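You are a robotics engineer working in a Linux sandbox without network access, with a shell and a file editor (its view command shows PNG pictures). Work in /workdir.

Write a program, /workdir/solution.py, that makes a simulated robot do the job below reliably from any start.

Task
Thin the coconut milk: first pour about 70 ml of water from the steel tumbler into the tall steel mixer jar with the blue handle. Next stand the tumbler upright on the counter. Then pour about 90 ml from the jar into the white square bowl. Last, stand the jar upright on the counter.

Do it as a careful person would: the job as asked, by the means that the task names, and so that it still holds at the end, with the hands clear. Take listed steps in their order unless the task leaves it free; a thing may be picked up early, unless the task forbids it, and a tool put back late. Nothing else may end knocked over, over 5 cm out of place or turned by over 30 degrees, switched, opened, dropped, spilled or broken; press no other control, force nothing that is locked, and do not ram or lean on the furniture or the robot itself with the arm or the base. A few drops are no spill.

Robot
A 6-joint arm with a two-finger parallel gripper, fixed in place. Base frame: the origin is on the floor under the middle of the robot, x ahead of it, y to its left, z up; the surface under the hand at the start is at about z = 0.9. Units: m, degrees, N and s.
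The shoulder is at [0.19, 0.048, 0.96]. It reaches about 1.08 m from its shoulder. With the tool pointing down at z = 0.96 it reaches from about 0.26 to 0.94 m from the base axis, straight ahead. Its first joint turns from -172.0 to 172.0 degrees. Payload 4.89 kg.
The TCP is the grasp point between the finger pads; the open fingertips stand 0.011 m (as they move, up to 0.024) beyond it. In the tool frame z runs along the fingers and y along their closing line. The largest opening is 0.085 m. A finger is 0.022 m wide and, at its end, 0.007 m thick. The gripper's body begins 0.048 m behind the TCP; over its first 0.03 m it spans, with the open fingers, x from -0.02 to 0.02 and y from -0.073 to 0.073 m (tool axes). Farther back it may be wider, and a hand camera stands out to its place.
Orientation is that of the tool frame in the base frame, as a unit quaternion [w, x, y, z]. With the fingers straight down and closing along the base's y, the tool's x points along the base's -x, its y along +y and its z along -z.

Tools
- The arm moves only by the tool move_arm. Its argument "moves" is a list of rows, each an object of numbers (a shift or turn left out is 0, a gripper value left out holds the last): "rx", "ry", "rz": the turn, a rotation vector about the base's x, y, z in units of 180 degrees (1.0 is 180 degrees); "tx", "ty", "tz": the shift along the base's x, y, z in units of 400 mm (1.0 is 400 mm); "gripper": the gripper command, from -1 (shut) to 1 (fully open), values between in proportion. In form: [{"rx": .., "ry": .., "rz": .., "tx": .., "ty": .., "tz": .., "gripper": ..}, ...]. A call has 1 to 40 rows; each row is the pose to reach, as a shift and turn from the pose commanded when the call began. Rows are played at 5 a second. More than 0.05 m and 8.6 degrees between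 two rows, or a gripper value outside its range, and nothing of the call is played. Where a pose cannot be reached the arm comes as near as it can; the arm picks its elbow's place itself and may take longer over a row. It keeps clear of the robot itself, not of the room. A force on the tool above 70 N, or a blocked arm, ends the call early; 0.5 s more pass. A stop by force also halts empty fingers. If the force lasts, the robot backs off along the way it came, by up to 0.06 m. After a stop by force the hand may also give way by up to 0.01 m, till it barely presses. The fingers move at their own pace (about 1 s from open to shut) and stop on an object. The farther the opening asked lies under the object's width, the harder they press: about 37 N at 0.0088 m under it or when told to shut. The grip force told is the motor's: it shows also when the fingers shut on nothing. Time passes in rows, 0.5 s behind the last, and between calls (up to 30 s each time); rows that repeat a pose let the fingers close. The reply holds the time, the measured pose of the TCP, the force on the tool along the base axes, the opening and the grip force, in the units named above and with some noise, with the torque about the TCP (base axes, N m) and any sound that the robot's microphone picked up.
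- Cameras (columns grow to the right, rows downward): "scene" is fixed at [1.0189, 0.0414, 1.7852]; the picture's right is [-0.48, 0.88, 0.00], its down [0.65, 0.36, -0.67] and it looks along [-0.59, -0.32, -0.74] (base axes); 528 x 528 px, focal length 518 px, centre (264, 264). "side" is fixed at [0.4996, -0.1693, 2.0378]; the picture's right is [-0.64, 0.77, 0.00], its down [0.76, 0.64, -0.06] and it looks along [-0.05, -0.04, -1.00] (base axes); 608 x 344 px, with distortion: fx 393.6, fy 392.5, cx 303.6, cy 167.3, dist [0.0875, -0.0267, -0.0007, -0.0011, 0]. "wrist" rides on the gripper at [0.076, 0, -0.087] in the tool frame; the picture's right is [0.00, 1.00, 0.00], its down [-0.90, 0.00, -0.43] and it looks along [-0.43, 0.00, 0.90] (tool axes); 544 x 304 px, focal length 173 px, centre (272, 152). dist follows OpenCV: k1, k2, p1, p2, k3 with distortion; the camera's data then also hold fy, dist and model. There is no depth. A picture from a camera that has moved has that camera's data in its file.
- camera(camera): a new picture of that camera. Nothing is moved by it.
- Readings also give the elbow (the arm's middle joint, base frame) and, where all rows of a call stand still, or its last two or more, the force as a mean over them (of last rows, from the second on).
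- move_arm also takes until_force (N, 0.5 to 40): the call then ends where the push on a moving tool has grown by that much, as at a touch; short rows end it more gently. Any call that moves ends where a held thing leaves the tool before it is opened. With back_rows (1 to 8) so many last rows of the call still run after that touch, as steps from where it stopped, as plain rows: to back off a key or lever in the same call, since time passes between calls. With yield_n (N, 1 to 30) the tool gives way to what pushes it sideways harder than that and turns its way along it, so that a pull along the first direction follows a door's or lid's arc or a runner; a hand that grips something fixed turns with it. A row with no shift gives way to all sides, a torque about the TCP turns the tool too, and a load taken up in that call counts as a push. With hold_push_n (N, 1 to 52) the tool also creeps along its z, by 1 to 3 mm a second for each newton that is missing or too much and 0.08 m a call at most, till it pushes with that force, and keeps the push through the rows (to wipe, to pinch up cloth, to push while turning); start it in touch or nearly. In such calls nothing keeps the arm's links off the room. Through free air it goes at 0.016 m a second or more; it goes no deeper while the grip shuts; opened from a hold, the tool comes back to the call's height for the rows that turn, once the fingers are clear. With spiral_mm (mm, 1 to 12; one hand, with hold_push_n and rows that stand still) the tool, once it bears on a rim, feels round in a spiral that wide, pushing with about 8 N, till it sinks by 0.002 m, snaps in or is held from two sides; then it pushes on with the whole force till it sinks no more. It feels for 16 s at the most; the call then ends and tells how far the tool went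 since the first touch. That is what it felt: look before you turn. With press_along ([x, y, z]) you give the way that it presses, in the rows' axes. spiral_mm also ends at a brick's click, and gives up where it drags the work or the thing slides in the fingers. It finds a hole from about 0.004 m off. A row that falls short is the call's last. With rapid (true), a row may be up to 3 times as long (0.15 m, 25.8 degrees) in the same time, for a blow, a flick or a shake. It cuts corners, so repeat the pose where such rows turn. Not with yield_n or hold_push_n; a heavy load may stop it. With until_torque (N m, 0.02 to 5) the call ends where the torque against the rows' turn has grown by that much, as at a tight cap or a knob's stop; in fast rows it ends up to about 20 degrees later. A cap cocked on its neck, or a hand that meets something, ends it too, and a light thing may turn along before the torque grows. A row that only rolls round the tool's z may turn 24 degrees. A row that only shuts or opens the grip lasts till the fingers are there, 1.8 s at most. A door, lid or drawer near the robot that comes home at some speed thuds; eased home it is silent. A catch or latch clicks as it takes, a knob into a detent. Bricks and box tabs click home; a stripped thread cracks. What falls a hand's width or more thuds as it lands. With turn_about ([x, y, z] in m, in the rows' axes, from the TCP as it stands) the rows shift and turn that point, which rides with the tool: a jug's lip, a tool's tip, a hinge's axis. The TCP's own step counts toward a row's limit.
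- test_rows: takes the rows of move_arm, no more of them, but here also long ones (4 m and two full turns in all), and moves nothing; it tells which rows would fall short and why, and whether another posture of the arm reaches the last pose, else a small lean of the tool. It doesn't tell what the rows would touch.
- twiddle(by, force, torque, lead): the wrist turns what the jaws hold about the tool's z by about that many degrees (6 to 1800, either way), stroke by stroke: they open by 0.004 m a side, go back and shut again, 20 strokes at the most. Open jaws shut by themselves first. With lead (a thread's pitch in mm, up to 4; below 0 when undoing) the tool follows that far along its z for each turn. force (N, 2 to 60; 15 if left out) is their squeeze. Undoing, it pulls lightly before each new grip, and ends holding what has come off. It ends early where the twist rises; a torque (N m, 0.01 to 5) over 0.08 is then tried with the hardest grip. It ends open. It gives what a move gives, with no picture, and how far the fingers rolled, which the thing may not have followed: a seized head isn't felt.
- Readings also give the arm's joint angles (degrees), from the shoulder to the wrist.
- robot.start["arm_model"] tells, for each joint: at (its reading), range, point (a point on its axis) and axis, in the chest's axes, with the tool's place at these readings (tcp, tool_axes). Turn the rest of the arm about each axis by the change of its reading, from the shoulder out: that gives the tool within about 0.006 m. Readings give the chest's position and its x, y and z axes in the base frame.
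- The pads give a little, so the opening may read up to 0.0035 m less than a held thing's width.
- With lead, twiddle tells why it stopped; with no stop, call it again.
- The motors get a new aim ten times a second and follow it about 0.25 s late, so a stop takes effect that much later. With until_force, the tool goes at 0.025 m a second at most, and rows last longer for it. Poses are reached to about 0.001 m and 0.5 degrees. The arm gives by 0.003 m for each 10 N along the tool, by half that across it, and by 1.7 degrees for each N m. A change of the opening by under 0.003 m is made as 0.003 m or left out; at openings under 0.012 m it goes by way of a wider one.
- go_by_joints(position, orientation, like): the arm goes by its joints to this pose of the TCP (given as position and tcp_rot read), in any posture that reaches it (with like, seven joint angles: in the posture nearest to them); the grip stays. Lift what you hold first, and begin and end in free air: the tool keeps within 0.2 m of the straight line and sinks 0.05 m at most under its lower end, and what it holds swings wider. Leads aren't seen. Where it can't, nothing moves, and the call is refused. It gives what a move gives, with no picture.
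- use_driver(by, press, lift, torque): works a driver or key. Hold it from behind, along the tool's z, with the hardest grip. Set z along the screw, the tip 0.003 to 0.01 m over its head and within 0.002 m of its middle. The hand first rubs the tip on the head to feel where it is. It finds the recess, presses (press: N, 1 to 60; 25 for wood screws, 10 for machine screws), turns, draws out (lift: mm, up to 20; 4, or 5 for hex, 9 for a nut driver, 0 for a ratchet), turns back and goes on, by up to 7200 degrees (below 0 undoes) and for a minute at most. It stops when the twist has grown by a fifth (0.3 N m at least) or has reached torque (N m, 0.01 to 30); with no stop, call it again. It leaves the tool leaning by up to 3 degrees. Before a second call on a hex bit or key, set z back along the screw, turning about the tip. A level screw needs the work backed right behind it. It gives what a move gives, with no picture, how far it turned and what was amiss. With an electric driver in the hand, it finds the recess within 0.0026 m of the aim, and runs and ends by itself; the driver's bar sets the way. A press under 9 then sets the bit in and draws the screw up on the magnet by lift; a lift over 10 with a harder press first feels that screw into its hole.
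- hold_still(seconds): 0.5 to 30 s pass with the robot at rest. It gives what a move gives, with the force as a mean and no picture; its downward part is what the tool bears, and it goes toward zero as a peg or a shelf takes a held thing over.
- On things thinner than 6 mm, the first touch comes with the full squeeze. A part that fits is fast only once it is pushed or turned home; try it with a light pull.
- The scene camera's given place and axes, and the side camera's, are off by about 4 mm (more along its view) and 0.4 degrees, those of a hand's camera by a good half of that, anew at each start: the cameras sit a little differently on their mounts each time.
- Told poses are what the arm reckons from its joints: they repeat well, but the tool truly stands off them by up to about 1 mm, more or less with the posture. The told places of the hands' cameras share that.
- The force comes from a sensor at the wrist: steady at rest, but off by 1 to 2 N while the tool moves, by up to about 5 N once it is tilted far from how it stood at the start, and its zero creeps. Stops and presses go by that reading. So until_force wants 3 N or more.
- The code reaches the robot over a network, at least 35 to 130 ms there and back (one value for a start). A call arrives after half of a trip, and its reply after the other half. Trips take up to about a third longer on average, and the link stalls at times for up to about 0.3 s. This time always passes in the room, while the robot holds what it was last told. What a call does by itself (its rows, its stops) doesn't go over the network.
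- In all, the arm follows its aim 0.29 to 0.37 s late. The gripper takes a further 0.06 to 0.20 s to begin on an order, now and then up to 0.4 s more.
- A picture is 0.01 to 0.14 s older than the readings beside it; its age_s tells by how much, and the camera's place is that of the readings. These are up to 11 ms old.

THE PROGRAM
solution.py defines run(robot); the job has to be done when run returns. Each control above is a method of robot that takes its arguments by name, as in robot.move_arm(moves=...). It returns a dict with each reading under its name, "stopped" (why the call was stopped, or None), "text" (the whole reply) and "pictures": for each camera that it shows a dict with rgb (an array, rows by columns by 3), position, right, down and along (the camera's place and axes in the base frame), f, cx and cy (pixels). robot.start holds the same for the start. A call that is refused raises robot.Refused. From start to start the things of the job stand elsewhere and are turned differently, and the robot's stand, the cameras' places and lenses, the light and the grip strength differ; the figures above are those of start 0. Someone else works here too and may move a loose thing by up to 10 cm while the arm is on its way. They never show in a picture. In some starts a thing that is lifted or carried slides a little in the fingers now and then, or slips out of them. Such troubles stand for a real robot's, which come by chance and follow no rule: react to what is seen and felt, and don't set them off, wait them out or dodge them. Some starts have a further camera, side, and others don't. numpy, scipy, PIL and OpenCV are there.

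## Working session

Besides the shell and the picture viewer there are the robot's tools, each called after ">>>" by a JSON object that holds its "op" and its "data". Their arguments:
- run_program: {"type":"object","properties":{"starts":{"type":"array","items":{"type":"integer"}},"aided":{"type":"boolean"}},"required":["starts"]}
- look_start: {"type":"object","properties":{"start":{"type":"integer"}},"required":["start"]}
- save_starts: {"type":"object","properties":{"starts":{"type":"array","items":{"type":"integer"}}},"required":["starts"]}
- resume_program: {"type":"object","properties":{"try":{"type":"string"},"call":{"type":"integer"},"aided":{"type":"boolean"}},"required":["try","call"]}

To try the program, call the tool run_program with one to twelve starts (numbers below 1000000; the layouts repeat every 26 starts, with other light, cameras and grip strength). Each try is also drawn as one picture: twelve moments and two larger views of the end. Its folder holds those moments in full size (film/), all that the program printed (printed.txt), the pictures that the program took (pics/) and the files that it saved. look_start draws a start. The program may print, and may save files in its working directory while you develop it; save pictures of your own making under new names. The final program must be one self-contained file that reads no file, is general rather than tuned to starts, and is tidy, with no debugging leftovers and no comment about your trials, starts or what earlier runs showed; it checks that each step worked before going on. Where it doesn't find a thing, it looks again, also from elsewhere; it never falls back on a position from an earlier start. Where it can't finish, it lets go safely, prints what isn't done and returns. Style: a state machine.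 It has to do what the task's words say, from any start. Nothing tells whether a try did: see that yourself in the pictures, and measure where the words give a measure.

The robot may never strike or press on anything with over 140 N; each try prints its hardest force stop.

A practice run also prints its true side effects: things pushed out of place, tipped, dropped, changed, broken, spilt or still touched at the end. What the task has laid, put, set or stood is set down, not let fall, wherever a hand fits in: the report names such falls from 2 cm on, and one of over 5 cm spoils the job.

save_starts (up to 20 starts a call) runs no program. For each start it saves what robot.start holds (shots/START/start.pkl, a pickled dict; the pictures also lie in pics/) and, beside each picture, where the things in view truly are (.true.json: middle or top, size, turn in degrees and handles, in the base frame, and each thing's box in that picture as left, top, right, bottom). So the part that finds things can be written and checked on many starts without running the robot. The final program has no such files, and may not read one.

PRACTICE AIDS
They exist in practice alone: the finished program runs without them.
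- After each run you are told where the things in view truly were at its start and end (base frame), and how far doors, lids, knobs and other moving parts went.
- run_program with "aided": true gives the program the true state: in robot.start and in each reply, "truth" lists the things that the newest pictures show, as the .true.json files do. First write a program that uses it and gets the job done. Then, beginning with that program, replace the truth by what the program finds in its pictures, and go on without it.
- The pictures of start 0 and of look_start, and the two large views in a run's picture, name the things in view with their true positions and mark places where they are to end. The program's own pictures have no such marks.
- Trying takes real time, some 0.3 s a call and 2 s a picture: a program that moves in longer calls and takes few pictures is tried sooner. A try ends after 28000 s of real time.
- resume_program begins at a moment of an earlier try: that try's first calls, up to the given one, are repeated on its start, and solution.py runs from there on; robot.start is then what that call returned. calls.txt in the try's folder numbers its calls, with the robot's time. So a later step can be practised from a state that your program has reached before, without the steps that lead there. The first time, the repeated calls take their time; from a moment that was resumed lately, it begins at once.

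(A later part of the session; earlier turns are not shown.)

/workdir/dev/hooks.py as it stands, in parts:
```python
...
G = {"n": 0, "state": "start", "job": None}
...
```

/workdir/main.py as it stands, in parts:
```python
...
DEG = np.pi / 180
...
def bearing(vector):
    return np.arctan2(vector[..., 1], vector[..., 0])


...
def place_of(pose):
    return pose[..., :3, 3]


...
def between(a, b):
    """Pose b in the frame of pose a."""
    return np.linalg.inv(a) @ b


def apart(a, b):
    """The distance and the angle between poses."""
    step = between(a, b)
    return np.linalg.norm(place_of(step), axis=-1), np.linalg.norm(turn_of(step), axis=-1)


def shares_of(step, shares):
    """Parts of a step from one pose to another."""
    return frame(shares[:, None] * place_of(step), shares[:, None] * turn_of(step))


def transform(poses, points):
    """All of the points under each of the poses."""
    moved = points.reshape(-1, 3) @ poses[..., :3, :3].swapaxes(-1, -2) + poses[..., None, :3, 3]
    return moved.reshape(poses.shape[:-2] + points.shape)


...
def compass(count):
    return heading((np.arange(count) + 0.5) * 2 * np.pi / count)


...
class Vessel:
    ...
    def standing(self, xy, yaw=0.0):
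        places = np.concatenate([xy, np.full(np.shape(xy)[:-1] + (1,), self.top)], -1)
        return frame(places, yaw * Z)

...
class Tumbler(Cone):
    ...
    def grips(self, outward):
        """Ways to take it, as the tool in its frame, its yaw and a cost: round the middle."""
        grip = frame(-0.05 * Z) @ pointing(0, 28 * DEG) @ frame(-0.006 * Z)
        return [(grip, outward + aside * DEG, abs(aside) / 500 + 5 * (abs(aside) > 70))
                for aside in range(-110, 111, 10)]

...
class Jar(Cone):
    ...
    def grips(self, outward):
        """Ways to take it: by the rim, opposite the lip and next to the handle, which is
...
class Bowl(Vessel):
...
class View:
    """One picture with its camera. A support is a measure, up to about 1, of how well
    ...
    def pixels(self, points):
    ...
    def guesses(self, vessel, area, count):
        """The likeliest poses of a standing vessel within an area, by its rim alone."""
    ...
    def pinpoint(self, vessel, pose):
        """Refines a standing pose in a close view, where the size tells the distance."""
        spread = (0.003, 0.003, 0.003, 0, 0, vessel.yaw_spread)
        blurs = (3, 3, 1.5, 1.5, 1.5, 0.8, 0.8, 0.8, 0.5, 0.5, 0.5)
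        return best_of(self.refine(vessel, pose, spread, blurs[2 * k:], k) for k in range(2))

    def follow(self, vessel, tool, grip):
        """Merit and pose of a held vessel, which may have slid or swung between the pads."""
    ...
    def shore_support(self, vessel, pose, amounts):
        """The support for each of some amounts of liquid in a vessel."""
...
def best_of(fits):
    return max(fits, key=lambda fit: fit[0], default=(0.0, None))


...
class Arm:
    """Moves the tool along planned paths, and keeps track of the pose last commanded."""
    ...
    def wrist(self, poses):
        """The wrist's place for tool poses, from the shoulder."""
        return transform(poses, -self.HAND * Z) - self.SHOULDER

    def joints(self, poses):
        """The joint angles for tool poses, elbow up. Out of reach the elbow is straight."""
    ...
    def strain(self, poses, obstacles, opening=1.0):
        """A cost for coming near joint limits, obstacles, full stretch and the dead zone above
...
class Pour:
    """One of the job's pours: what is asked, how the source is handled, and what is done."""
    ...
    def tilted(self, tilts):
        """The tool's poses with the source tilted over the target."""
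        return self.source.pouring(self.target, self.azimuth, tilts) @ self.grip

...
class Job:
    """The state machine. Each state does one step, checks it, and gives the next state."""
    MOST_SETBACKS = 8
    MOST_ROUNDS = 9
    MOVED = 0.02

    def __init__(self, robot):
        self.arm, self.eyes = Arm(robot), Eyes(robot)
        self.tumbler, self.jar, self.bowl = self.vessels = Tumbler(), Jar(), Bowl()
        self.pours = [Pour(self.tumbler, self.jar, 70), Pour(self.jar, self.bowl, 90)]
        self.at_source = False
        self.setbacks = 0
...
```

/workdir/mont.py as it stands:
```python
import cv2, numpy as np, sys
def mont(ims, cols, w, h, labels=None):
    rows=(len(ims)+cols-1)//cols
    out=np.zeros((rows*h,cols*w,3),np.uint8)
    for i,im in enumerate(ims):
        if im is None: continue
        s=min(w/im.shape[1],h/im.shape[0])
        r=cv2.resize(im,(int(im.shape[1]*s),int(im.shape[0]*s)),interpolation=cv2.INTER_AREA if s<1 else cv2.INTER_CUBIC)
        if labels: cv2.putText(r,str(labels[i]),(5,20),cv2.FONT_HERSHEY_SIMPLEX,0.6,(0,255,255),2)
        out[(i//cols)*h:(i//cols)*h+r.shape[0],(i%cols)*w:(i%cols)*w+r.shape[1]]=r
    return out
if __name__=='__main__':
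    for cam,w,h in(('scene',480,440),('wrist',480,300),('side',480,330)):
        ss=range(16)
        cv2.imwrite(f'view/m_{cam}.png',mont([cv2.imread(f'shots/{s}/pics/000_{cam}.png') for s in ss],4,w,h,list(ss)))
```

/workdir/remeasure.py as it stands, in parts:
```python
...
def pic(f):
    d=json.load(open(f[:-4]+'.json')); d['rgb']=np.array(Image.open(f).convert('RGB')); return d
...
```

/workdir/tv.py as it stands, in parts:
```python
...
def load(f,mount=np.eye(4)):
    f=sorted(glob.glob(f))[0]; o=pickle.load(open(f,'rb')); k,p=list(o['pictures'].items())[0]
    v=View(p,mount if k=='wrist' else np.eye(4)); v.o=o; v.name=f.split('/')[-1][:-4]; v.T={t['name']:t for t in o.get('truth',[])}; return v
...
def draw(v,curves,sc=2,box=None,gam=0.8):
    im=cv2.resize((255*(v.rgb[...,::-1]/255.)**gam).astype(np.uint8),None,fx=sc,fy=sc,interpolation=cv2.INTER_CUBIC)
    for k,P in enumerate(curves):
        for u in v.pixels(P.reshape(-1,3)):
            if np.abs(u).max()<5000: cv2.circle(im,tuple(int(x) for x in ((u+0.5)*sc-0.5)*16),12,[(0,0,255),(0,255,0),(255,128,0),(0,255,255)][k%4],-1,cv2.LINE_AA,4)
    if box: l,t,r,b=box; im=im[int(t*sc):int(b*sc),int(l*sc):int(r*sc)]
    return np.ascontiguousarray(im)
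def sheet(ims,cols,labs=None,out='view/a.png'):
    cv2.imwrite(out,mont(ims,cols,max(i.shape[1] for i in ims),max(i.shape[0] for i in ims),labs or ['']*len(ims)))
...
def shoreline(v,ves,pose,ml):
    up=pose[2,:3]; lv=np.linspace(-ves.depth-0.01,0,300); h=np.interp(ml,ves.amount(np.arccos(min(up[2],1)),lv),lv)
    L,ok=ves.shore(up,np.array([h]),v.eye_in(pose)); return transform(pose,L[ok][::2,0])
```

```bash
cd /workdir && sed -i 's/    MOST_ROUNDS = 9/    MOST_ROUNDS = 12/' main.py && cp main.py main_v42.py && awk 'length>100' main.py; timeout 550 python3 mock.py $(seq 0 7) 2>&1 | tail -20; cp main.py solution.py; grep -n "open(\|pickle\|truth\|imwrite\|np.save\|np.load" solution.py; python3 -c "import solution; print('ok')"
```

```text
0 t 163 calls 56 pics 44 cpu 1.5 ['tumbler az  -10 turn   22 strain 1.93', 'jar az   49 turn   89 strain 0.41'] []
1 t 166 calls 56 pics 44 cpu 1.6 ['tumbler az  -20 turn    5 strain 0.41', 'jar az   60 turn   32 strain 1.10'] []
2 t 170 calls 56 pics 44 cpu 1.5 ['tumbler az   24 turn   18 strain 1.07', 'jar az   49 turn  101 strain 0.41'] []
3 t 161 calls 55 pics 44 cpu 1.5 ['tumbler az  -18 turn    6 strain 0.37', 'jar az   60 turn   90 strain 1.10'] []
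4 t 168 calls 56 pics 44 cpu 1.4 ['tumbler az   47 turn   29 strain 0.87', 'jar az   64 turn   71 strain 0.87'] []
5 t 173 calls 56 pics 44 cpu 1.5 ['tumbler az   17 turn   69 strain 4.09', 'jar az   53 turn   78 strain 0.25'] []
6 t 169 calls 56 pics 44 cpu 1.5 ['tumbler az   22 turn    2 strain 0.98', 'jar az   74 turn  156 strain 2.05'] []
7 t 166 calls 56 pics 44 cpu 1.2 ['tumbler az   17 turn   -9 strain 0.91', 'jar az   49 turn  -86 strain 0.41'] []
ok
```

>>> {"op": "run_program", "data": {"starts": [260,262,264,266,268,270,272,274,277,279,281,284]}}

```text
start 260: the program ran to its end; ended at 251 s after 112 calls; force stops 0; side effects: none; picture: runs/042_start260/film.png
truly, at the start (base frame, m): steel tumbler middle [0.487, -0.556, 0.953], turned -9.0 degrees; mixer jar middle [0.43, -0.236, 1.008], turned -175.0 degrees; black granite counter top [0.8, -0.35, 0.9], turned -90.0 degrees; square bowl middle [0.741, -0.133, 0.932], turned -79.0 degrees
truly, at the end (base frame, m): steel tumbler middle [0.487, -0.555, 0.953], turned -9.0 degrees; mixer jar middle [0.431, -0.238, 1.008], turned -174.0 degrees; black granite counter top [0.8, -0.35, 0.9], turned -90.0 degrees; square bowl middle [0.741, -0.133, 0.932], turned -79.0 degrees
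truly, parts that move: mixer speed dial turns from 0 (shut) to 105 (open) degrees: -0 at the start, -0 to -0 on the way, -0 at the end
Poured about 69 ml from the tumbler into the jar; the tumbler stands upright.
Poured about 87 ml from the jar into the bowl; the jar stands upright.

start 262: the program ran to its end; ended at 267 s after 112 calls; force stops 0; side effects: none; picture: runs/042_start262/film.png
truly, at the start (base frame, m): steel tumbler middle [0.559, -0.683, 0.953], turned -61.0 degrees; mixer jar middle [0.421, -0.187, 1.008], turned 173.0 degrees; black granite counter top [0.8, -0.35, 0.9], turned -90.0 degrees; square bowl middle [0.741, -0.133, 0.932], turned -79.0 degrees
truly, at the end (base frame, m): steel tumbler middle [0.559, -0.684, 0.953], turned -45.0 degrees; mixer jar middle [0.423, -0.185, 1.008], turned 169.0 degrees; black granite counter top [0.8, -0.35, 0.9], turned -90.0 degrees; square bowl middle [0.741, -0.133, 0.932], turned -79.0 degrees
truly, parts that move: mixer speed dial turns from 0 (shut) to 105 (open) degrees: -0 at the start, -0 to -0 on the way, -0 at the end; mixer reset button slides from 0 (shut) to 3 (open) mm: -0 at the start, -0 to -0 on the way, -0 at the end
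Poured about 76 ml from the tumbler into the jar; the tumbler stands upright.
Poured about 86 ml from the jar into the bowl; the jar stands upright.

start 264: the program ran to its end; ended at 258 s after 112 calls; force stops 0; side effects: none; picture: runs/042_start264/film.png
truly, at the start (base frame, m): steel tumbler middle [0.547, -0.622, 0.953], turned -70.0 degrees; mixer jar middle [0.46, -0.113, 1.008], turned -142.0 degrees; black granite counter top [0.85, -0.3, 0.9], turned -90.0 degrees; square bowl middle [0.791, -0.083, 0.932], turned -79.0 degrees
truly, at the end (base frame, m): steel tumbler middle [0.546, -0.622, 0.953], turned -70.0 degrees; mixer jar middle [0.461, -0.114, 1.008], turned -141.0 degrees; black granite counter top [0.85, -0.3, 0.9], turned -90.0 degrees; square bowl middle [0.791, -0.083, 0.932], turned -79.0 degrees
truly, parts that move: mixer speed dial turns from 0 (shut) to 105 (open) degrees: -0 at the start, -0 to -0 on the way, -0 at the end; mixer reset button slides from 0 (shut) to 3 (open) mm: -0 at the start, -0 to -0 on the way, -0 at the end
Poured about 72 ml from the tumbler into the jar; the tumbler stands upright.
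Poured about 91 ml from the jar into the bowl; the jar stands upright.

start 266: the program ran to its end; ended at 289 s after 124 calls; force stops 0; side effects: none; picture: runs/042_start266/film.png
truly, at the start (base frame, m): steel tumbler middle [0.581, -0.625, 0.953], turned -23.0 degrees; mixer jar middle [0.627, -0.414, 1.008], turned 53.0 degrees; black granite counter top [0.9, -0.3, 0.9], turned -90.0 degrees; square bowl middle [0.841, -0.083, 0.932], turned -79.0 degrees
truly, at the end (base frame, m): steel tumbler middle [0.581, -0.625, 0.953], turned -23.0 degrees; mixer jar middle [0.628, -0.415, 1.008], turned 54.0 degrees; black granite counter top [0.9, -0.3, 0.9], turned -90.0 degrees; square bowl middle [0.841, -0.083, 0.932], turned -79.0 degrees
truly, parts that move: mixer speed dial turns from 0 (shut) to 105 (open) degrees: -0 at the start, -0 to -0 on the way, -0 at the end; mixer reset button slides from 0 (shut) to 3 (open) mm: -0 at the start, -0 to -0 on the way, -0 at the end
Poured about 68 ml from the tumbler into the jar; the tumbler stands upright.
Poured about 85 ml from the jar into the bowl; the jar stands upright.

start 268: the program ran to its end; ended at 295 s after 124 calls; force stops 0; side effects: none; picture: runs/042_start268/film.png
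truly, at the start (base frame, m): steel tumbler middle [0.539, -0.632, 0.953], turned 46.0 degrees; mixer jar middle [0.488, -0.16, 1.008], turned 125.0 degrees; black granite counter top [0.85, -0.3, 0.9], turned -90.0 degrees; square bowl middle [0.791, -0.083, 0.932], turned -79.0 degrees
truly, at the end (base frame, m): steel tumbler middle [0.539, -0.633, 0.953], turned 40.0 degrees; mixer jar middle [0.487, -0.163, 1.008], turned 133.0 degrees; black granite counter top [0.85, -0.3, 0.9], turned -90.0 degrees; square bowl middle [0.791, -0.083, 0.932], turned -79.0 degrees
truly, parts that move: mixer speed dial turns from 0 (shut) to 105 (open) degrees: -0 at the start, -0 to -0 on the way, -0 at the end; mixer reset button slides from 0 (shut) to 3 (open) mm: -0 at the start, -0 to -0 on the way, -0 at the end
Poured about 70 ml from the tumbler into the jar; the tumbler stands upright.
Poured about 84 ml from the jar into the bowl; the jar stands upright.

start 270: the program ran to its end; ended at 272 s after 124 calls; force stops 0; side effects: none; picture: runs/042_start270/film.png
truly, at the start (base frame, m): steel tumbler middle [0.556, -0.673, 0.953], turned -50.0 degrees; mixer jar middle [0.625, -0.401, 1.008], turned -41.0 degrees; black granite counter top [0.9, -0.4, 0.9], turned -90.0 degrees; square bowl middle [0.841, -0.183, 0.932], turned -79.0 degrees
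truly, at the end (base frame, m): steel tumbler middle [0.557, -0.672, 0.953], turned -44.0 degrees; mixer jar middle [0.62, -0.403, 1.008], turned -45.0 degrees; black granite counter top [0.9, -0.4, 0.9], turned -90.0 degrees; square bowl middle [0.841, -0.183, 0.932], turned -79.0 degrees
truly, parts that move: top right counter unit drawer slides from 0 (shut) to 475 (open) mm: 0 at the start, 0 to 0 on the way, 0 at the end; mixer speed dial turns from 0 (shut) to 105 (open) degrees: -0 at the start, -0 to -0 on the way, -0 at the end
Setback in 'lift': the tumbler has slid in the fingers.
Poured about 68 ml from the tumbler into the jar; the tumbler stands upright.
Poured about 94 ml from the jar into the bowl; the jar stands upright.

start 272: the program ran to its end; ended at 296 s after 136 calls; force stops 0; side effects: none; picture: runs/042_start272/film.png
truly, at the start (base frame, m): steel tumbler middle [0.348, -0.563, 0.953], turned 17.0 degrees; mixer jar middle [0.463, -0.264, 1.008], turned 99.0 degrees; black granite counter top [0.8, -0.35, 0.9], turned -90.0 degrees; square bowl middle [0.741, -0.133, 0.932], turned -79.0 degrees
truly, at the end (base frame, m): steel tumbler middle [0.348, -0.562, 0.953], turned 22.0 degrees; mixer jar middle [0.461, -0.264, 1.008], turned 106.0 degrees; black granite counter top [0.8, -0.35, 0.9], turned -90.0 degrees; square bowl middle [0.741, -0.133, 0.932], turned -79.0 degrees
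truly, parts that move: top right counter unit drawer slides from 0 (shut) to 475 (open) mm: 0 at the start, 0 to 0 on the way, 0 at the end
Setback in 'lift': the tumbler has slid in the fingers.
Poured about 69 ml from the tumbler into the jar; the tumbler stands upright.
Poured about 94 ml from the jar into the bowl; the jar stands upright.

start 274: the program ran to its end; ended at 282 s after 120 calls; force stops 0; side effects: none; picture: runs/042_start274/film.png
truly, at the start (base frame, m): steel tumbler middle [0.4, -0.626, 0.953], turned 24.0 degrees; mixer jar middle [0.449, -0.116, 1.008], turned 101.0 degrees; black granite counter top [0.8, -0.3, 0.9], turned -90.0 degrees; square bowl middle [0.741, -0.083, 0.932], turned -79.0 degrees
truly, at the end (base frame, m): steel tumbler middle [0.4, -0.627, 0.953], turned 24.0 degrees; mixer jar middle [0.448, -0.117, 1.008], turned 108.0 degrees; black granite counter top [0.8, -0.3, 0.9], turned -90.0 degrees; square bowl middle [0.741, -0.083, 0.932], turned -79.0 degrees
truly, parts that move: top right counter unit drawer slides from 0 (shut) to 475 (open) mm: 0 at the start, 0 to 0 on the way, 0 at the end
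Poured about 74 ml from the tumbler into the jar; the tumbler stands upright.
Poured about 86 ml from the jar into the bowl; the jar stands upright.

start 277: the program ran to its end; ended at 278 s after 124 calls; force stops 0; side effects: none; picture: runs/042_start277/film.png
truly, at the start (base frame, m): steel tumbler middle [0.533, -0.636, 0.953], turned -173.0 degrees; mixer jar middle [0.439, -0.117, 1.008], turned 110.0 degrees; black granite counter top [0.8, -0.3, 0.9], turned -90.0 degrees; square bowl middle [0.741, -0.083, 0.932], turned -79.0 degrees
truly, at the end (base frame, m): steel tumbler middle [0.532, -0.636, 0.953], turned -173.0 degrees; mixer jar middle [0.44, -0.117, 1.008], turned 114.0 degrees; black granite counter top [0.8, -0.3, 0.9], turned -90.0 degrees; square bowl middle [0.741, -0.083, 0.932], turned -79.0 degrees
truly, parts that move: mixer speed dial turns from 0 (shut) to 105 (open) degrees: -0 at the start, -0 to -0 on the way, -0 at the end; socket switch turns from -8 (shut) to 8 (open) degrees: 8 at the start, 8 to 8 on the way, 8 at the end
Poured about 72 ml from the tumbler into the jar; the tumbler stands upright.
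Poured about 89 ml from the jar into the bowl; the jar stands upright.

start 279: the program ran to its end; ended at 379 s after 172 calls; force stops 0; side effects: none; picture: runs/042_start279/film.png
truly, at the start (base frame, m): steel tumbler middle [0.587, -0.701, 0.953], turned 150.0 degrees; mixer jar middle [0.614, -0.346, 1.008], turned 119.0 degrees; black granite counter top [0.9, -0.3, 0.9], turned -90.0 degrees; square bowl middle [0.841, -0.083, 0.932], turned -79.0 degrees
truly, at the end (base frame, m): steel tumbler middle [0.587, -0.701, 0.953], turned 150.0 degrees; mixer jar middle [0.616, -0.352, 1.008], turned 123.0 degrees; black granite counter top [0.9, -0.3, 0.9], turned -90.0 degrees; square bowl middle [0.841, -0.083, 0.932], turned -79.0 degrees
truly, parts that move: socket switch turns from -8 (shut) to 8 (open) degrees: 8 at the start, 8 to 8 on the way, 8 at the end; mixer speed dial turns from 0 (shut) to 105 (open) degrees: -0 at the start, -0 to -0 on the way, -0 at the end
Poured about 71 ml from the tumbler into the jar; the tumbler stands upright.
Setback in 'measure': the arm fell short of its goal.
Setback in 'measure': the arm fell short of its goal.
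Setback in 'measure': the arm fell short of its goal.
Poured about 83 ml from the jar into the bowl; the jar stands upright.

start 281: the program ran to its end; ended at 272 s after 120 calls; force stops 0; side effects: none; picture: runs/042_start281/film.png
truly, at the start (base frame, m): steel tumbler middle [0.419, -0.724, 0.953], turned -98.0 degrees; mixer jar middle [0.422, -0.405, 1.008], turned -119.0 degrees; black granite counter top [0.8, -0.35, 0.9], turned -90.0 degrees; square bowl middle [0.741, -0.133, 0.932], turned -79.0 degrees
truly, at the end (base frame, m): steel tumbler middle [0.419, -0.724, 0.953], turned -98.0 degrees; mixer jar middle [0.422, -0.405, 1.008], turned -117.0 degrees; black granite counter top [0.8, -0.35, 0.9], turned -90.0 degrees; square bowl middle [0.741, -0.133, 0.932], turned -79.0 degrees
truly, parts that move: socket switch turns from -8 (shut) to 8 (open) degrees: 8 at the start, 8 to 8 on the way, 8 at the end; second right counter unit drawer slides from 0 (shut) to 475 (open) mm: 0 at the start, 0 to 0 on the way, 0 at the end; mixer reset button slides from 0 (shut) to 3 (open) mm: -0 at the start, -0 to -0 on the way, -0 at the end
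Poured about 69 ml from the tumbler into the jar; the tumbler stands upright.
Poured about 95 ml from the jar into the bowl; the jar stands upright.

start 284: the program ran to its end; ended at 273 s after 116 calls; force stops 0; side effects: none; picture: runs/042_start284/film.png
truly, at the start (base frame, m): steel tumbler middle [0.624, -0.786, 0.953], turned 43.0 degrees; mixer jar middle [0.468, -0.272, 1.008], turned 129.0 degrees; black granite counter top [0.85, -0.4, 0.9], turned -90.0 degrees; square bowl middle [0.791, -0.183, 0.932], turned -79.0 degrees
truly, at the end (base frame, m): steel tumbler middle [0.624, -0.786, 0.953], turned 44.0 degrees; mixer jar middle [0.47, -0.271, 1.008], turned 128.0 degrees; black granite counter top [0.85, -0.4, 0.9], turned -90.0 degrees; square bowl middle [0.791, -0.183, 0.932], turned -79.0 degrees
truly, parts that move: mixer speed dial turns from 0 (shut) to 105 (open) degrees: -0 at the start, -0 to -0 on the way, -0 at the end; socket switch turns from -8 (shut) to 8 (open) degrees: 8 at the start, 8 to 8 on the way, 8 at the end; kitchen scale tare button slides from 0 (shut) to 2 (open) mm: -0 at the start, -0 to -0 on the way, -0 at the end
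Poured about 68 ml from the tumbler into the jar; the tumbler stands upright.
Poured about 81 ml from the jar into the bowl; the jar stands upright.
```

```bash
cd /workdir && cat remeasure.py && cat tv.py | head -80 && ls runs/042_start279 runs/042_start279/pics | head -30 && cut -c1-200 runs/042_start279/calls.txt | sed -n 55,175p
```

```text
"""Re-measures a clean run from its pics/ folder."""
import sys,glob,json,pickle
from PIL import Image
from main import *
np.set_printoptions(precision=2,suppress=True,linewidth=200)
def pic(f):
    d=json.load(open(f[:-4]+'.json')); d['rgb']=np.array(Image.open(f).convert('RGB')); return d
def replay(run,verbose=True):
    fs=sorted(glob.glob(f'runs/{run}/pics/*wrist.png'))
    st=pickle.load(open('shots/0/start.pkl','rb'))
    tool0=frame(st['position'],Rotation.from_quat(np.roll(st['tcp_rot'],-1)).as_rotvec())
    rel=between(View(st['pictures']['wrist']).told,tool0)
    jar=Jar(); jar.pose=np.eye(4); G=[g for g,_,c in jar.grips(0)][8::12]; out=[]
    scenes=sorted(glob.glob(f'runs/{run}/pics/*scene.png'))
    for f in fs:
        if f<scenes[min(2,len(scenes)-1)]: continue
        v=View(pic(f)); tool=v.told@rel
        m,pose=best_of(v.follow(jar,tool,g) for g in G)
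        if m<0.3: continue
        g=between(pose,tool); G=[min(G,key=lambda x:apart(x,g)[1])]
        tilt=np.arccos(pose[2,2])/DEG; nom=np.arccos((tool@np.linalg.inv(G[0]))[2,2])/DEG
        am=np.arange(330,560,.5); s=v.shore_support(jar,pose,am)
        out.append((f[-13:-10],m,tilt,nom,am[s.argmax()],s.max()))
        if verbose: print(run,'%s fit %.2f tilt %.2f nominal %.2f ml %.1f sup %.2f'%out[-1],1e3*place_of(between(G[0],g)),turn_of(between(G[0],g))/DEG,flush=True)
    v=View(pic(fs[-1])); b=Bowl(); b.content=90
    c=place_of(v.pose)[:2]
    sup,pose=best_of(v.pinpoint(b,g) for g in v.guesses(b,(c-0.1,c+0.1),2))
    am=np.arange(0,250,.5); s=v.shore_support(b,pose,am)
    print(run,'BOWL %.1f sup %.2f'%(am[s.argmax()],s.max()),flush=True)
    return v,b,pose,am[s.argmax()]
if __name__=='__main__':
    for r in sys.argv[1:]: replay(r)
import sys,pickle,glob,time
from main import *
from mont import mont
np.set_printoptions(precision=4,suppress=True,linewidth=200)
def load(f,mount=np.eye(4)):
    f=sorted(glob.glob(f))[0]; o=pickle.load(open(f,'rb')); k,p=list(o['pictures'].items())[0]
    v=View(p,mount if k=='wrist' else np.eye(4)); v.o=o; v.name=f.split('/')[-1][:-4]; v.T={t['name']:t for t in o.get('truth',[])}; return v
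def tpose(T,v):
    t=T[dict(tumbler='steel tumbler',jar='mixer jar',bowl='square bowl')[v.name]]
    return v.standing((np.array(t['centre'])-(0.027*heading(t['yaw']*DEG) if v.name=='jar' else 0))[:2],t['yaw']*DEG)
def draw(v,curves,sc=2,box=None,gam=0.8):
    im=cv2.resize((255*(v.rgb[...,::-1]/255.)**gam).astype(np.uint8),None,fx=sc,fy=sc,interpolation=cv2.INTER_CUBIC)
    for k,P in enumerate(curves):
        for u in v.pixels(P.reshape(-1,3)):
            if np.abs(u).max()<5000: cv2.circle(im,tuple(int(x) for x in ((u+0.5)*sc-0.5)*16),12,[(0,0,255),(0,255,0),(255,128,0),(0,255,255)][k%4],-1,cv2.LINE_AA,4)
    if box: l,t,r,b=box; im=im[int(t*sc):int(b*sc),int(l*sc):int(r*sc)]
    return np.ascontiguousarray(im)
def sheet(ims,cols,labs=None,out='view/a.png'):
    cv2.imwrite(out,mont(ims,cols,max(i.shape[1] for i in ims),max(i.shape[0] for i in ims),labs or ['']*len(ims)))
def outl(v,ves,pose): return transform(pose,ves.outline(v.eye_in(pose))[:,0])
def lp(run,n):
    f=glob.glob(f'runs/{run}/p{n:03d}_*.pkl')[0]; o=pickle.load(open(f,'rb')); return load(f,o['mount'])
def held(v):
    p=v.o['pour']; ves=dict(tumbler=Tumbler,jar=Jar)[p['source']](); sup,pose=v.follow(ves,v.o['tool'],p['grip']); return ves,pose,sup
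def shoreline(v,ves,pose,ml):
    up=pose[2,:3]; lv=np.linspace(-ves.depth-0.01,0,300); h=np.interp(ml,ves.amount(np.arccos(min(up[2],1)),lv),lv)
    L,ok=ves.shore(up,np.array([h]),v.eye_in(pose)); return transform(pose,L[ok][::2,0])
runs/042_start279:
calls.txt
film
film.png
pics
printed.txt
solution.py

runs/042_start279/pics:
000_scene.json
000_scene.png
000_side.json
000_side.png
000_wrist.json
000_wrist.png
004_wrist.json
004_wrist.png
008_wrist.json
008_wrist.png
015_wrist.json
015_wrist.png
017_wrist.json
017_wrist.png
020_wrist.json
020_wrist.png
024_wrist.json
024_wrist.png
027_wrist.json
027_wrist.png
028_scene.json
55 127.0 s move_arm
56 128.7 s move_arm
57 128.8 s camera
58 131.2 s move_arm
59 131.2 s camera
60 133.8 s move_arm
61 137.3 s move_arm
62 137.4 s camera
63 146.4 s move_arm
64 146.5 s camera
65 149.0 s camera
66 149.3 s camera
67 152.7 s hold_still
68 152.8 s camera
69 155.3 s camera
70 157.5 s camera
71 164.1 s move_arm
72 168.4 s move_arm
73 168.4 s camera
74 172.4 s move_arm
75 174.5 s move_arm
76 174.6 s camera
77 178.0 s move_arm
78 178.1 s camera
79 182.3 s move_arm
80 182.4 s camera
81 185.8 s move_arm
82 187.9 s move_arm
83 191.0 s move_arm
84 193.3 s move_arm
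85 195.4 s move_arm
86 200.9 s move_arm
87 201.0 s camera
88 205.4 s move_arm
89 207.5 s move_arm
90 209.2 s move_arm
91 210.9 s move_arm
92 211.0 s camera
93 211.7 s test_rows
94 215.7 s move_arm
95 215.8 s camera
96 216.6 s test_rows
97 220.7 s move_arm
98 220.8 s camera
99 221.7 s test_rows
100 223.9 s move_arm
101 225.0 s move_arm
102 225.1 s camera
103 227.4 s move_arm
104 227.5 s camera
105 230.1 s move_arm
106 233.7 s move_arm
107 233.7 s camera
108 241.9 s move_arm
109 242.0 s camera
110 244.6 s camera
111 244.9 s camera
112 249.0 s move_arm
113 252.1 s move_arm
114 252.2 s camera
115 256.6 s move_arm
116 259.0 s move_arm
117 259.1 s camera
118 262.4 s move_arm
119 262.4 s camera
120 265.9 s move_arm
121 266.0 s camera
122 269.4 s move_arm
123 271.6 s move_arm
124 275.0 s move_arm
125 277.3 s move_arm
126 279.5 s move_arm
127 284.8 s move_arm
128 284.9 s camera
129 289.6 s move_arm
130 291.8 s move_arm
131 293.5 s move_arm
132 295.2 s move_arm
133 295.3 s camera
134 296.1 s test_rows
135 300.0 s move_arm
136 300.1 s camera
137 300.9 s test_rows
138 305.1 s move_arm
139 305.2 s camera
140 306.2 s test_rows
141 308.3 s move_arm
142 309.4 s move_arm
143 309.5 s camera
144 311.9 s move_arm
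145 312.0 s camera
146 314.4 s move_arm
147 317.9 s move_arm
148 318.0 s camera
149 326.8 s move_arm
150 326.9 s camera
151 329.2 s camera
152 329.5 s camera
153 333.6 s move_arm
154 336.9 s move_arm
155 336.9 s camera
156 341.6 s move_arm
157 344.7 s move_arm
158 346.8 s move_arm
159 351.2 s move_arm
160 353.8 s move_arm
161 359.1 s move_arm
162 359.2 s camera
163 363.7 s move_arm
164 365.7 s move_arm
165 367.5 s move_arm
166 369.2 s move_arm
167 369.3 s camera
168 370.0 s test_rows
169 374.0 s move_arm
170 374.0 s camera
171 374.8 s test_rows
172 379.4 s move_arm
```

View /workdir/runs/042_start279/film.png

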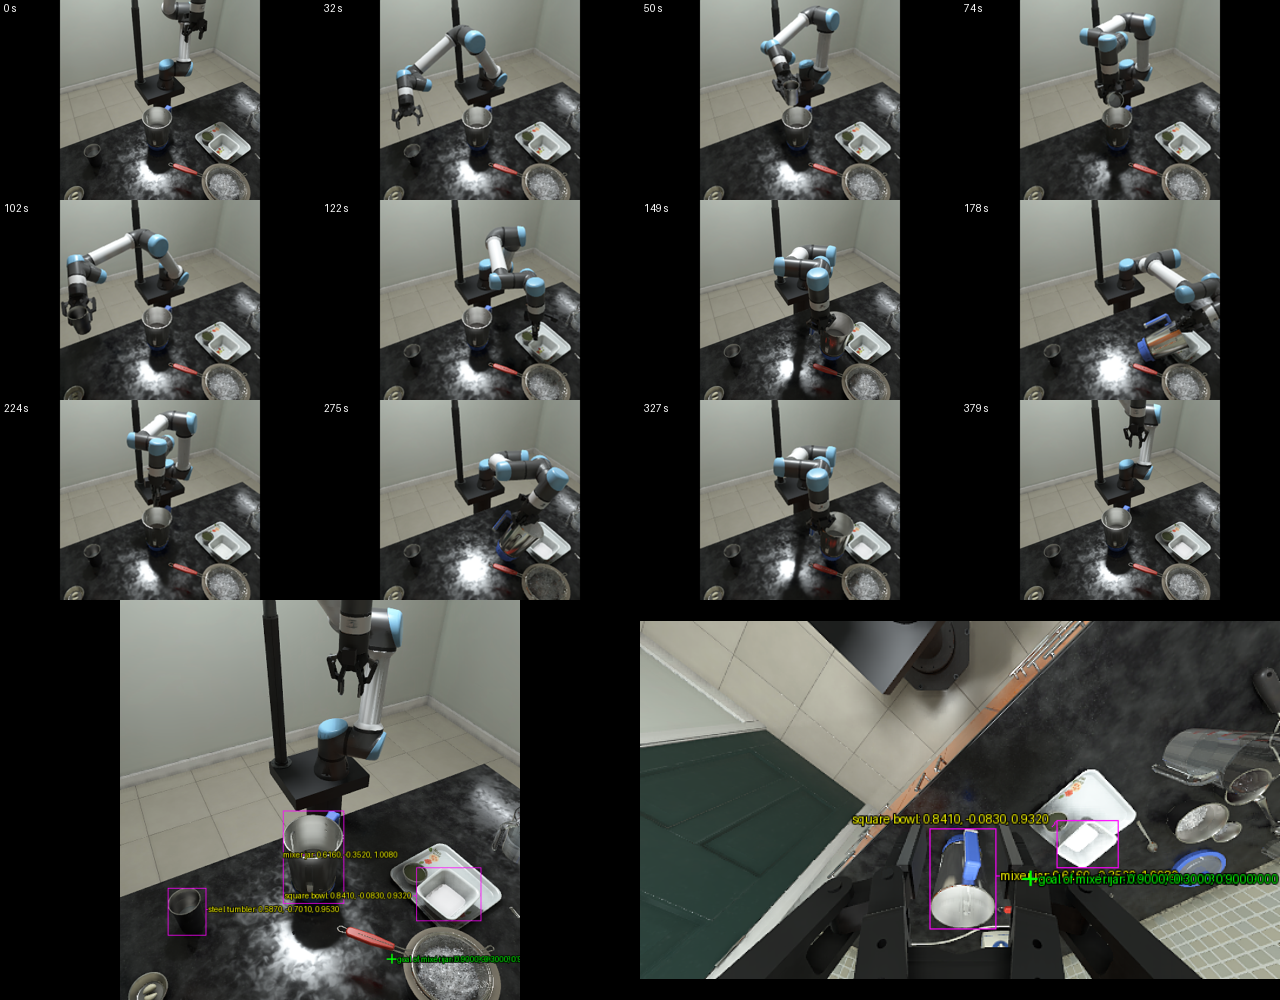

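```bash
cd /workdir && cat > bowls.py <<'E'
import sys,glob
from remeasure import pic
from tv import *
ims=[];labs=[]
for run in sorted(glob.glob(f'runs/{sys.argv[1]}_*')):
    f=sorted(glob.glob(run+'/pics/*wrist.png'))[-1]
    v=View(pic(f)); b=Bowl(); b.content=90
    c=place_of(v.pose)[:2]
    gs=[b.standing(c,-79*DEG)]+[b.standing(place_of(g)[:2],-79*DEG) for g in v.guesses(b,(c-0.12,c+0.12),3)]
    sup,pose=best_of(v.pinpoint(b,g) for g in gs)
    am=np.arange(0,250,.5); s=v.shore_support(b,pose,am); ml=am[s.argmax()]
    print(run,'fit %.2f'%sup,place_of(pose),'ml %.1f sup %.2f'%(ml,s.max()))
    u=v.pixels(place_of(pose)[None])[0]; l,t=max(u[0]-80,0),max(u[1]-80,0)
    ims.append(draw(v,[shoreline(v,b,pose,ml)[::2]],2,(l,t,l+160,t+160),gam=2.0)); labs.append(run[-3:]+' %.0f ml'%ml)
sheet(ims,4,labs,'view/bowls_%s.png'%sys.argv[1])
E
python3 bowls.py 042; python3 remeasure.py 042_start279
```

```text
runs/042_start260 fit 0.57 [ 0.7388 -0.1346  0.958 ] ml 85.0 sup 0.83
runs/042_start262 fit 0.47 [ 0.742  -0.1337  0.9635] ml 85.0 sup 0.61
runs/042_start264 fit 0.79 [ 0.7904 -0.0836  0.9583] ml 93.5 sup 1.01
runs/042_start266 fit 0.74 [ 0.8419 -0.0826  0.9615] ml 84.5 sup 0.97
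runs/042_start268 fit 0.79 [ 0.7917 -0.0822  0.9627] ml 84.5 sup 0.94
runs/042_start270 fit 0.50 [ 0.8399 -0.1814  0.9575] ml 89.0 sup 0.67
runs/042_start272 fit 0.80 [ 0.7381 -0.1363  0.9543] ml 95.0 sup 1.05
runs/042_start274 fit 0.83 [ 0.7411 -0.0846  0.9593] ml 84.5 sup 1.07
runs/042_start277 fit 0.72 [ 0.7429 -0.0819  0.9635] ml 86.0 sup 0.97
runs/042_start279 fit 0.69 [ 0.8413 -0.0844  0.9639] ml 83.5 sup 0.88
runs/042_start281 fit 0.61 [ 0.745  -0.1345  0.9563] ml 93.0 sup 0.78
runs/042_start284 fit 0.46 [ 0.7896 -0.1843  0.9629] ml 78.0 sup 0.67
042_start279 088 fit 0.37 tilt 0.32 nominal 3.33 ml 520.0 sup 0.61 [-6.21  0.27  2.76] [-2.77 -1.92  0.67]
042_start279 089 fit 0.38 tilt 0.63 nominal 3.33 ml 525.0 sup 0.60 [-7.42  0.67  3.36] [-3.09 -1.68 -0.22]
042_start279 090 fit 0.37 tilt 0.58 nominal 3.33 ml 524.5 sup 0.63 [-7.18  0.81  3.5 ] [-3.12 -1.85 -0.15]
042_start279 095 fit 0.46 tilt 49.44 nominal 49.73 ml 508.0 sup 0.67 [-5.94  0.7   1.88] [0.48 4.02 0.32]
042_start279 098 fit 0.50 tilt 60.51 nominal 61.12 ml 480.5 sup 0.65 [-5.89  0.84  2.15] [0.45 4.21 0.32]
042_start279 101 fit 0.49 tilt 62.22 nominal 62.81 ml 478.0 sup 0.66 [-5.86  0.74  2.12] [0.44 4.31 0.33]
042_start279 103 fit 0.48 tilt 61.91 nominal 63.51 ml 502.0 sup 0.43 [-5.96 -1.46 -0.99] [1.44 4.66 0.36]
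042_start279 112 fit 0.46 tilt 7.30 nominal 3.40 ml 466.5 sup 0.48 [-4.49  0.39  1.27] [-1.29  3.94 -0.05]
042_start279 131 fit 0.39 tilt 0.18 nominal 3.89 ml 469.5 sup 0.41 [-2.41  0.33  3.38] [ 0.49 -3.67 -0.29]
042_start279 134 fit 0.44 tilt 3.63 nominal 3.97 ml 471.5 sup 0.72 [-7.06  0.17  3.39] [-2.51 -1.71 -0.13]
042_start279 137 fit 0.38 tilt 0.16 nominal 3.16 ml 492.0 sup 0.49 [-7.03  0.71  3.24] [-2.38 -1.83 -0.14]
042_start279 142 fit 0.48 tilt 51.21 nominal 51.66 ml 425.0 sup 0.75 [-5.89  0.66  2.16] [0.6  3.9  0.31]
042_start279 146 fit 0.48 tilt 61.18 nominal 62.00 ml 439.5 sup 0.62 [-6.48  0.79  2.25] [ 0.67  4.17 -0.22]
042_start279 148 fit 0.46 tilt 61.86 nominal 63.54 ml 468.5 sup 0.43 [-6.55 -1.38 -0.61] [ 1.54  4.64 -0.16]
042_start279 150 fit 0.49 tilt 62.72 nominal 63.52 ml 439.0 sup 0.72 [-5.8   0.85  2.38] [0.65 4.09 0.32]
042_start279 158 fit 0.46 tilt 7.60 nominal 3.58 ml 452.5 sup 0.61 [-4.32  0.38  1.86] [-1.02  3.99  0.31]
042_start279 177 fit 0.37 tilt 0.24 nominal 3.96 ml 450.0 sup 0.37 [-1.53  0.07  3.55] [ 0.37 -3.8   0.  ]
042_start279 180 fit 0.45 tilt 3.76 nominal 4.02 ml 449.0 sup 0.73 [-7.56  0.39  3.73] [-2.66 -1.87 -0.25]
042_start279 183 fit 0.37 tilt 0.69 nominal 3.48 ml 448.0 sup 0.58 [-6.77  0.55  3.6 ] [-2.32 -1.63  0.28]
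042_start279 188 fit 0.50 tilt 51.98 nominal 52.33 ml 414.5 sup 0.73 [-6.49  0.67  2.34] [0.55 3.99 0.02]
042_start279 196 fit 0.43 tilt 7.26 nominal 3.36 ml 433.5 sup 0.61 [-6.85  0.75  1.87] [-0.2   3.98 -0.66]
042_start279 BOWL 83.5 sup 0.88
```

View /workdir/view/bowls_042.png

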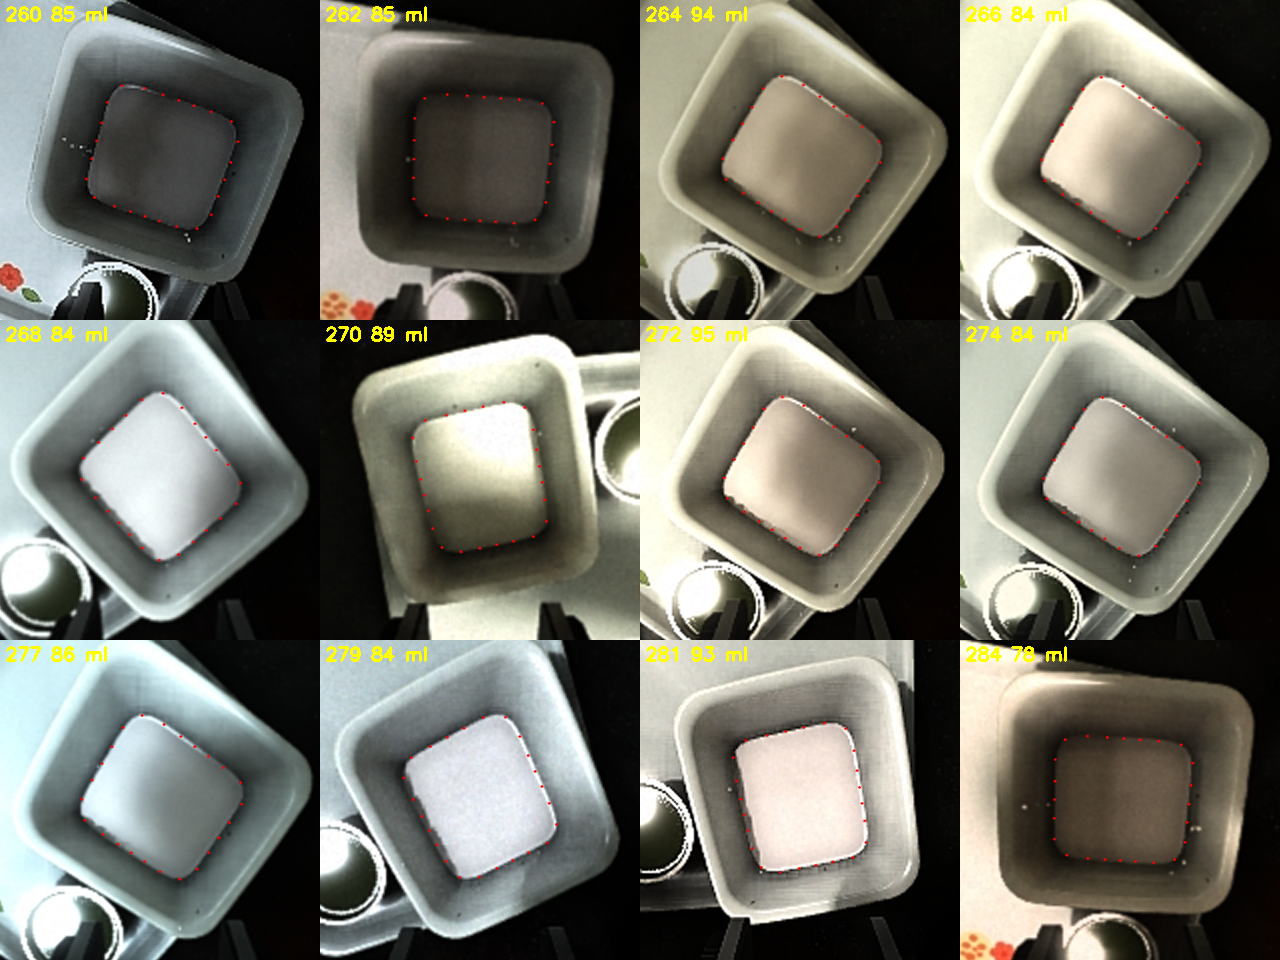

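```bash
cd /workdir && cat > _a.py <<'E'
import pickle,glob
from remeasure import pic
from main import *
np.set_printoptions(precision=1,suppress=True,linewidth=200)
st=pickle.load(open('shots/0/start.pkl','rb'))
class R: start=st
arm=Arm(R)
tool0=arm.pose; rel=between(View(st['pictures']['wrist']).told,tool0)
def at(n):
    v=View(pic(f'runs/042_start279/pics/{n:03d}_wrist.png')); return v,v.told@rel
jar=Jar(); jar.pose=np.eye(4); G=[g for g,_,c in jar.grips(0)][::4]
b=Bowl(); b.pose=b.standing(np.array([0.841,-0.083]),-79*DEG)
v,tool=at(131); m,pose=best_of(v.follow(jar,tool,g) for g in G[2::3]); planned=min(G,key=lambda g:apart(g,between(pose,tool))[1])
v,tool=at(142); m,pose=v.follow(jar,tool,planned); slid=between(pose,tool)
az=bearing(pose[:3,2]); print('az',az/DEG,'slide',apart(planned,slid))
p=Pour(jar,b,90); p.azimuth=az
for name,g in(('planned',planned),('slid',slid)):
    p.grip=g
    for t in (0,5,10,15,20,25,30,40,50,60):
        P=p.tilted([t*DEG]); print(name,t,arm.joints(P)[0]/DEG,'%.2f'%arm.strain(P,[],0))
# merging path from the planned upright to the slid brink
t=np.linspace(0,1,11); p.grip=planned; s=p.tilted(0.); p.grip=slid
gap=between(p.tilted(np.zeros(1)),s); P=p.tilted(t*50*DEG)@shares_of(gap,1-t); print(arm.joints(P)/DEG)
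p.grip=slid; s=p.tilted(54*DEG); p.grip=planned
gap=between(p.tilted(np.full(1,54*DEG)),s); P=p.tilted((1-t)*54*DEG)@shares_of(gap,1-t); print(arm.joints(P)/DEG)
J=P@np.linalg.inv(slid); print('foot z',(transform(J,0.052*compass(24)-0.215*Z)[...,2].min(1)-0.9)*1000)
E
python3 _a.py; cat ed.py; cat mock.py | head -70
```

```text
az 80.63919532559208 slide (np.float64(0.006308362704627688), np.float64(0.1384708311256549))
planned 0 [-35.1  50.9  14.9  67.4  84.2 -25.5] 9.05
planned 5 [-33.2  48.2  19.5  71.6  88.8 -23.8] 4.80
planned 10 [-31.1  45.9  23.7  75.4  93.6 -22.1] 2.83
planned 15 [-28.9  44.   27.6  79.   98.5 -20.4] 1.71
planned 20 [-26.6  42.4  31.4  82.4 103.5 -18.8] 0.99
planned 25 [-24.2  41.1  35.   85.6 108.7 -17.1] 0.59
planned 30 [-21.7  40.1  38.4  88.5 113.9 -15.4] 0.32
planned 40 [-16.7  39.1  44.5  93.6 124.4 -11.8] 0.00
planned 50 [-11.7  39.7  49.4  97.2 135.1  -7.4] 0.00
planned 60 [ -8.4  41.1  53.5 100.3 145.4  -4.2] 0.33
slid 0 [-33.7  58.8   0.   53.6  88.1 -24.3] inf
slid 5 [-31.9  58.4   0.   55.2  92.5 -22.1] inf
slid 10 [-29.9  58.1   0.   56.6  97.1 -19.9] inf
slid 15 [-27.8  58.1   0.   57.8 101.8 -17.7] inf
slid 20 [-25.6  58.2   0.   58.9 106.5 -15.5] inf
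slid 25 [-23.3  58.6   0.   59.8 111.4 -13.2] inf
slid 30 [-21.   52.2  14.5  68.1 116.3 -10.8] 9.60
slid 40 [-16.3  48.6  25.8  74.6 126.3  -5.4] 2.16
slid 50 [-11.6  47.9  32.6  77.2 136.1   1.2] 0.83
slid 60 [ -8.5  48.6  37.2  77.5 145.8   7.6] 0.76
[[-35.1  50.9  14.9  67.4  84.2 -25.5]
 [-33.   49.9  16.1  69.2  89.2 -23.6]
 [-30.8  48.9  17.8  71.   94.3 -21.7]
 [-28.5  47.9  19.9  72.9  99.5 -19.6]
 [-26.2  47.1  22.2  74.7 104.8 -17.5]
 [-23.7  46.4  24.5  76.3 110.1 -15.2]
 [-21.3  46.   26.7  77.7 115.4 -12.7]
 [-18.8  45.9  28.8  78.6 120.7  -9.9]
 [-16.4  46.2  30.5  78.9 126.   -6.7]
 [-13.9  46.8  31.8  78.5 131.1  -3.1]
 [-11.6  47.9  32.6  77.2 136.1   1.2]]
[[-10.3  48.   34.6  77.7 140.    3.5]
 [-12.2  46.8  33.9  79.2 134.7  -0.7]
 [-14.8  45.9  32.7  80.1 129.2  -4.9]
 [-17.5  45.4  31.   80.  123.6  -8.5]
 [-20.1  45.4  28.8  79.1 117.9 -11.6]
 [-22.8  45.7  26.4  77.7 112.1 -14.4]
 [-25.4  46.4  23.8  76.  106.4 -16.9]
 [-28.   47.4  21.1  73.9 100.7 -19.2]
 [-30.5  48.5  18.7  71.7  95.1 -21.4]
 [-32.9  49.7  16.5  69.5  89.6 -23.5]
 [-35.1  50.9  14.9  67.4  84.2 -25.5]]
foot z [25.4 26.3 30.2 34.1 38.1 42.1 46.3 50.2 53.9 56.5 56.6]
class Ed:
    def __init__(s,f='main.py'): s.f=f; s.s=open(f).read()
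    def __call__(s,a,b):
        assert s.s.count(a)==1,(s.s.count(a),a); s.s=s.s.replace(a,b)
    def between(s,a,z,b):
        assert s.s.count(a)==1,(s.s.count(a),a); i=s.s.index(a); j=s.s.index(z,i+len(a)); s.s=s.s[:i]+b+s.s[j:]
    def save(s): open(s.f,'w').write(s.s)
"""Dry run of the motion logic with cheated eyes."""
import sys,time,pickle,importlib
import main as M
from main import *
class Robot:
    class Refused(Exception): pass
    def __init__(s,start,world):
        s.start=dict(start); s.pose=frame(start['position'],Rotation.from_quat(np.roll(start['tcp_rot'],-1)).as_rotvec())
        s.w=world; s.gap=0.085; s.force=0; s.t=0; s.calls=0; s.held=None; s.log=[]; s.pics=0
    def reading(s,stopped=None):
        q=Rotation.from_matrix(s.pose[:3,:3]).as_quat()
        return dict(position=list(place_of(s.pose)),tcp_rot=list(np.roll(q,1)),finger_gap=s.gap,finger_force=s.force,stopped=stopped,time_s=s.t,contact_force=[0,0,0],moment=[0,0,0],**{'mean force':[0,0,0]})
    def move_arm(s,moves,**kw):
        assert 1<=len(moves)<=40,len(moves)
        prev=base=s.pose; s.calls+=1
        for m in moves:
            p=frame(turn=np.pi*np.array([m['rx'],m['ry'],m['rz']]))@base; p[:3,3]=place_of(base)+0.4*np.array([m['tx'],m['ty'],m['tz']])
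            d,a=apart(prev,p); k=3 if kw.get('rapid') else 1
            if d>0.05*k or a>8.6*DEG*k: raise s.Refused(f'row too long {d} {a/DEG}')
            prev=s.pose=p; s.t+=0.2; s.log.append(p)
            if s.held:
                s.w[s.held]=p@s.rel
                if 'until_force' in kw and s.w[s.held][2,3]<s.top: s.t+=.5; return s.reading('touch')
        g=moves[-1].get('gripper')
        if g is not None:
            s.gap=(g+1)*0.0425; s.force=0; s.held=None; s.t+=1
            if g<-0.9:
                for n,gap in(('tumbler',0.068),('jar',0.004)):
                    if np.linalg.norm(place_of(s.w[n])-place_of(p))<0.08: s.held=n; s.rel=between(p,s.w[n]); s.gap=gap; s.top=s.w[n][2,3]
                s.force=30
        s.t+=0.5; return s.reading()
    def hold_still(s,seconds): s.t+=seconds+.5; return s.reading()
    def camera(s,camera): s.t+=0.2; s.pics+=1; return {'pictures':{camera:None}}
    def test_rows(s,moves): return {'text':''}
def patch(r):
    class V:
        def __init__(s,*a): pass
        def follow(s,v,tool,grip): pose=tool@np.linalg.inv(grip); return 0.8,r.w[v.name]@frame(turn=(bearing((np.linalg.inv(r.w[v.name])@pose)[:3,0]))*Z)
        def shore_support(s,v,pose,am): 
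            p=r.job.pour; c=p.expected if (p.expected and v is p.source) else dict(tumbler=160,jar=510,bowl=90)[v.name]
            return np.exp(-(am-c)**2/50)
        def misses(s,*a): return False
        def pinpoint(s,v,p): return 1,p
        def __getattr__(s,k): raise AttributeError(k)
    M.View=V
    M.Eyes.search=lambda s,v,views,area:[(1,frame(np.r_[np.random.uniform(-1,1,2)*0.01,0])@r.w[v.name])]
    def sight(s,v,view,*a):
        d=spread_out(place_of(v.pose)-place_of(r.w[v.name])); v.pose=r.w[v.name].copy(); return d
    M.Eyes.sight=sight; M.Jar.find_handle=lambda s,v:True
def dry(start,world,verbose=False):
    r=Robot(start,world); patch(r); t0=time.process_time(); r.job=job=M.Job(r)
    info=[]
    pl=job.plan
    def plan():
        o=pl(); p=job.pour; info.append('%s az %4.0f turn %4.0f strain %.2f'%(p.source.name,(p.azimuth/DEG+180)%360-180,(p.azimuth-p.yaw)/DEG,job.arm.strain(p.course(),job.obstacles(but=p.source),p.source.opening))); return o
    plan.__name__='plan'; job.plan=plan
    job.run(); return r,info,time.process_time()-t0
if __name__=='__main__':
    from t_find import truth
    import io,contextlib
    for s in map(int,sys.argv[1:]):
        st=pickle.load(open(f'shots/{s}/start.pkl','rb')); T=truth(s)
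        world={v.name:v.standing(T[v.name][0][:2],T[v.name][1]*DEG) for v in (Tumbler(),Jar(),Bowl())}
        f=io.StringIO()
        with contextlib.redirect_stdout(f): r,info,cpu=dry(st,world)
        print(s,'t %.0f calls %d pics %d cpu %.1f'%(r.t,r.calls,r.pics,cpu),info,[l for l in f.getvalue().split('\n') if l.startswith(('Set','Not'))][:3])
```

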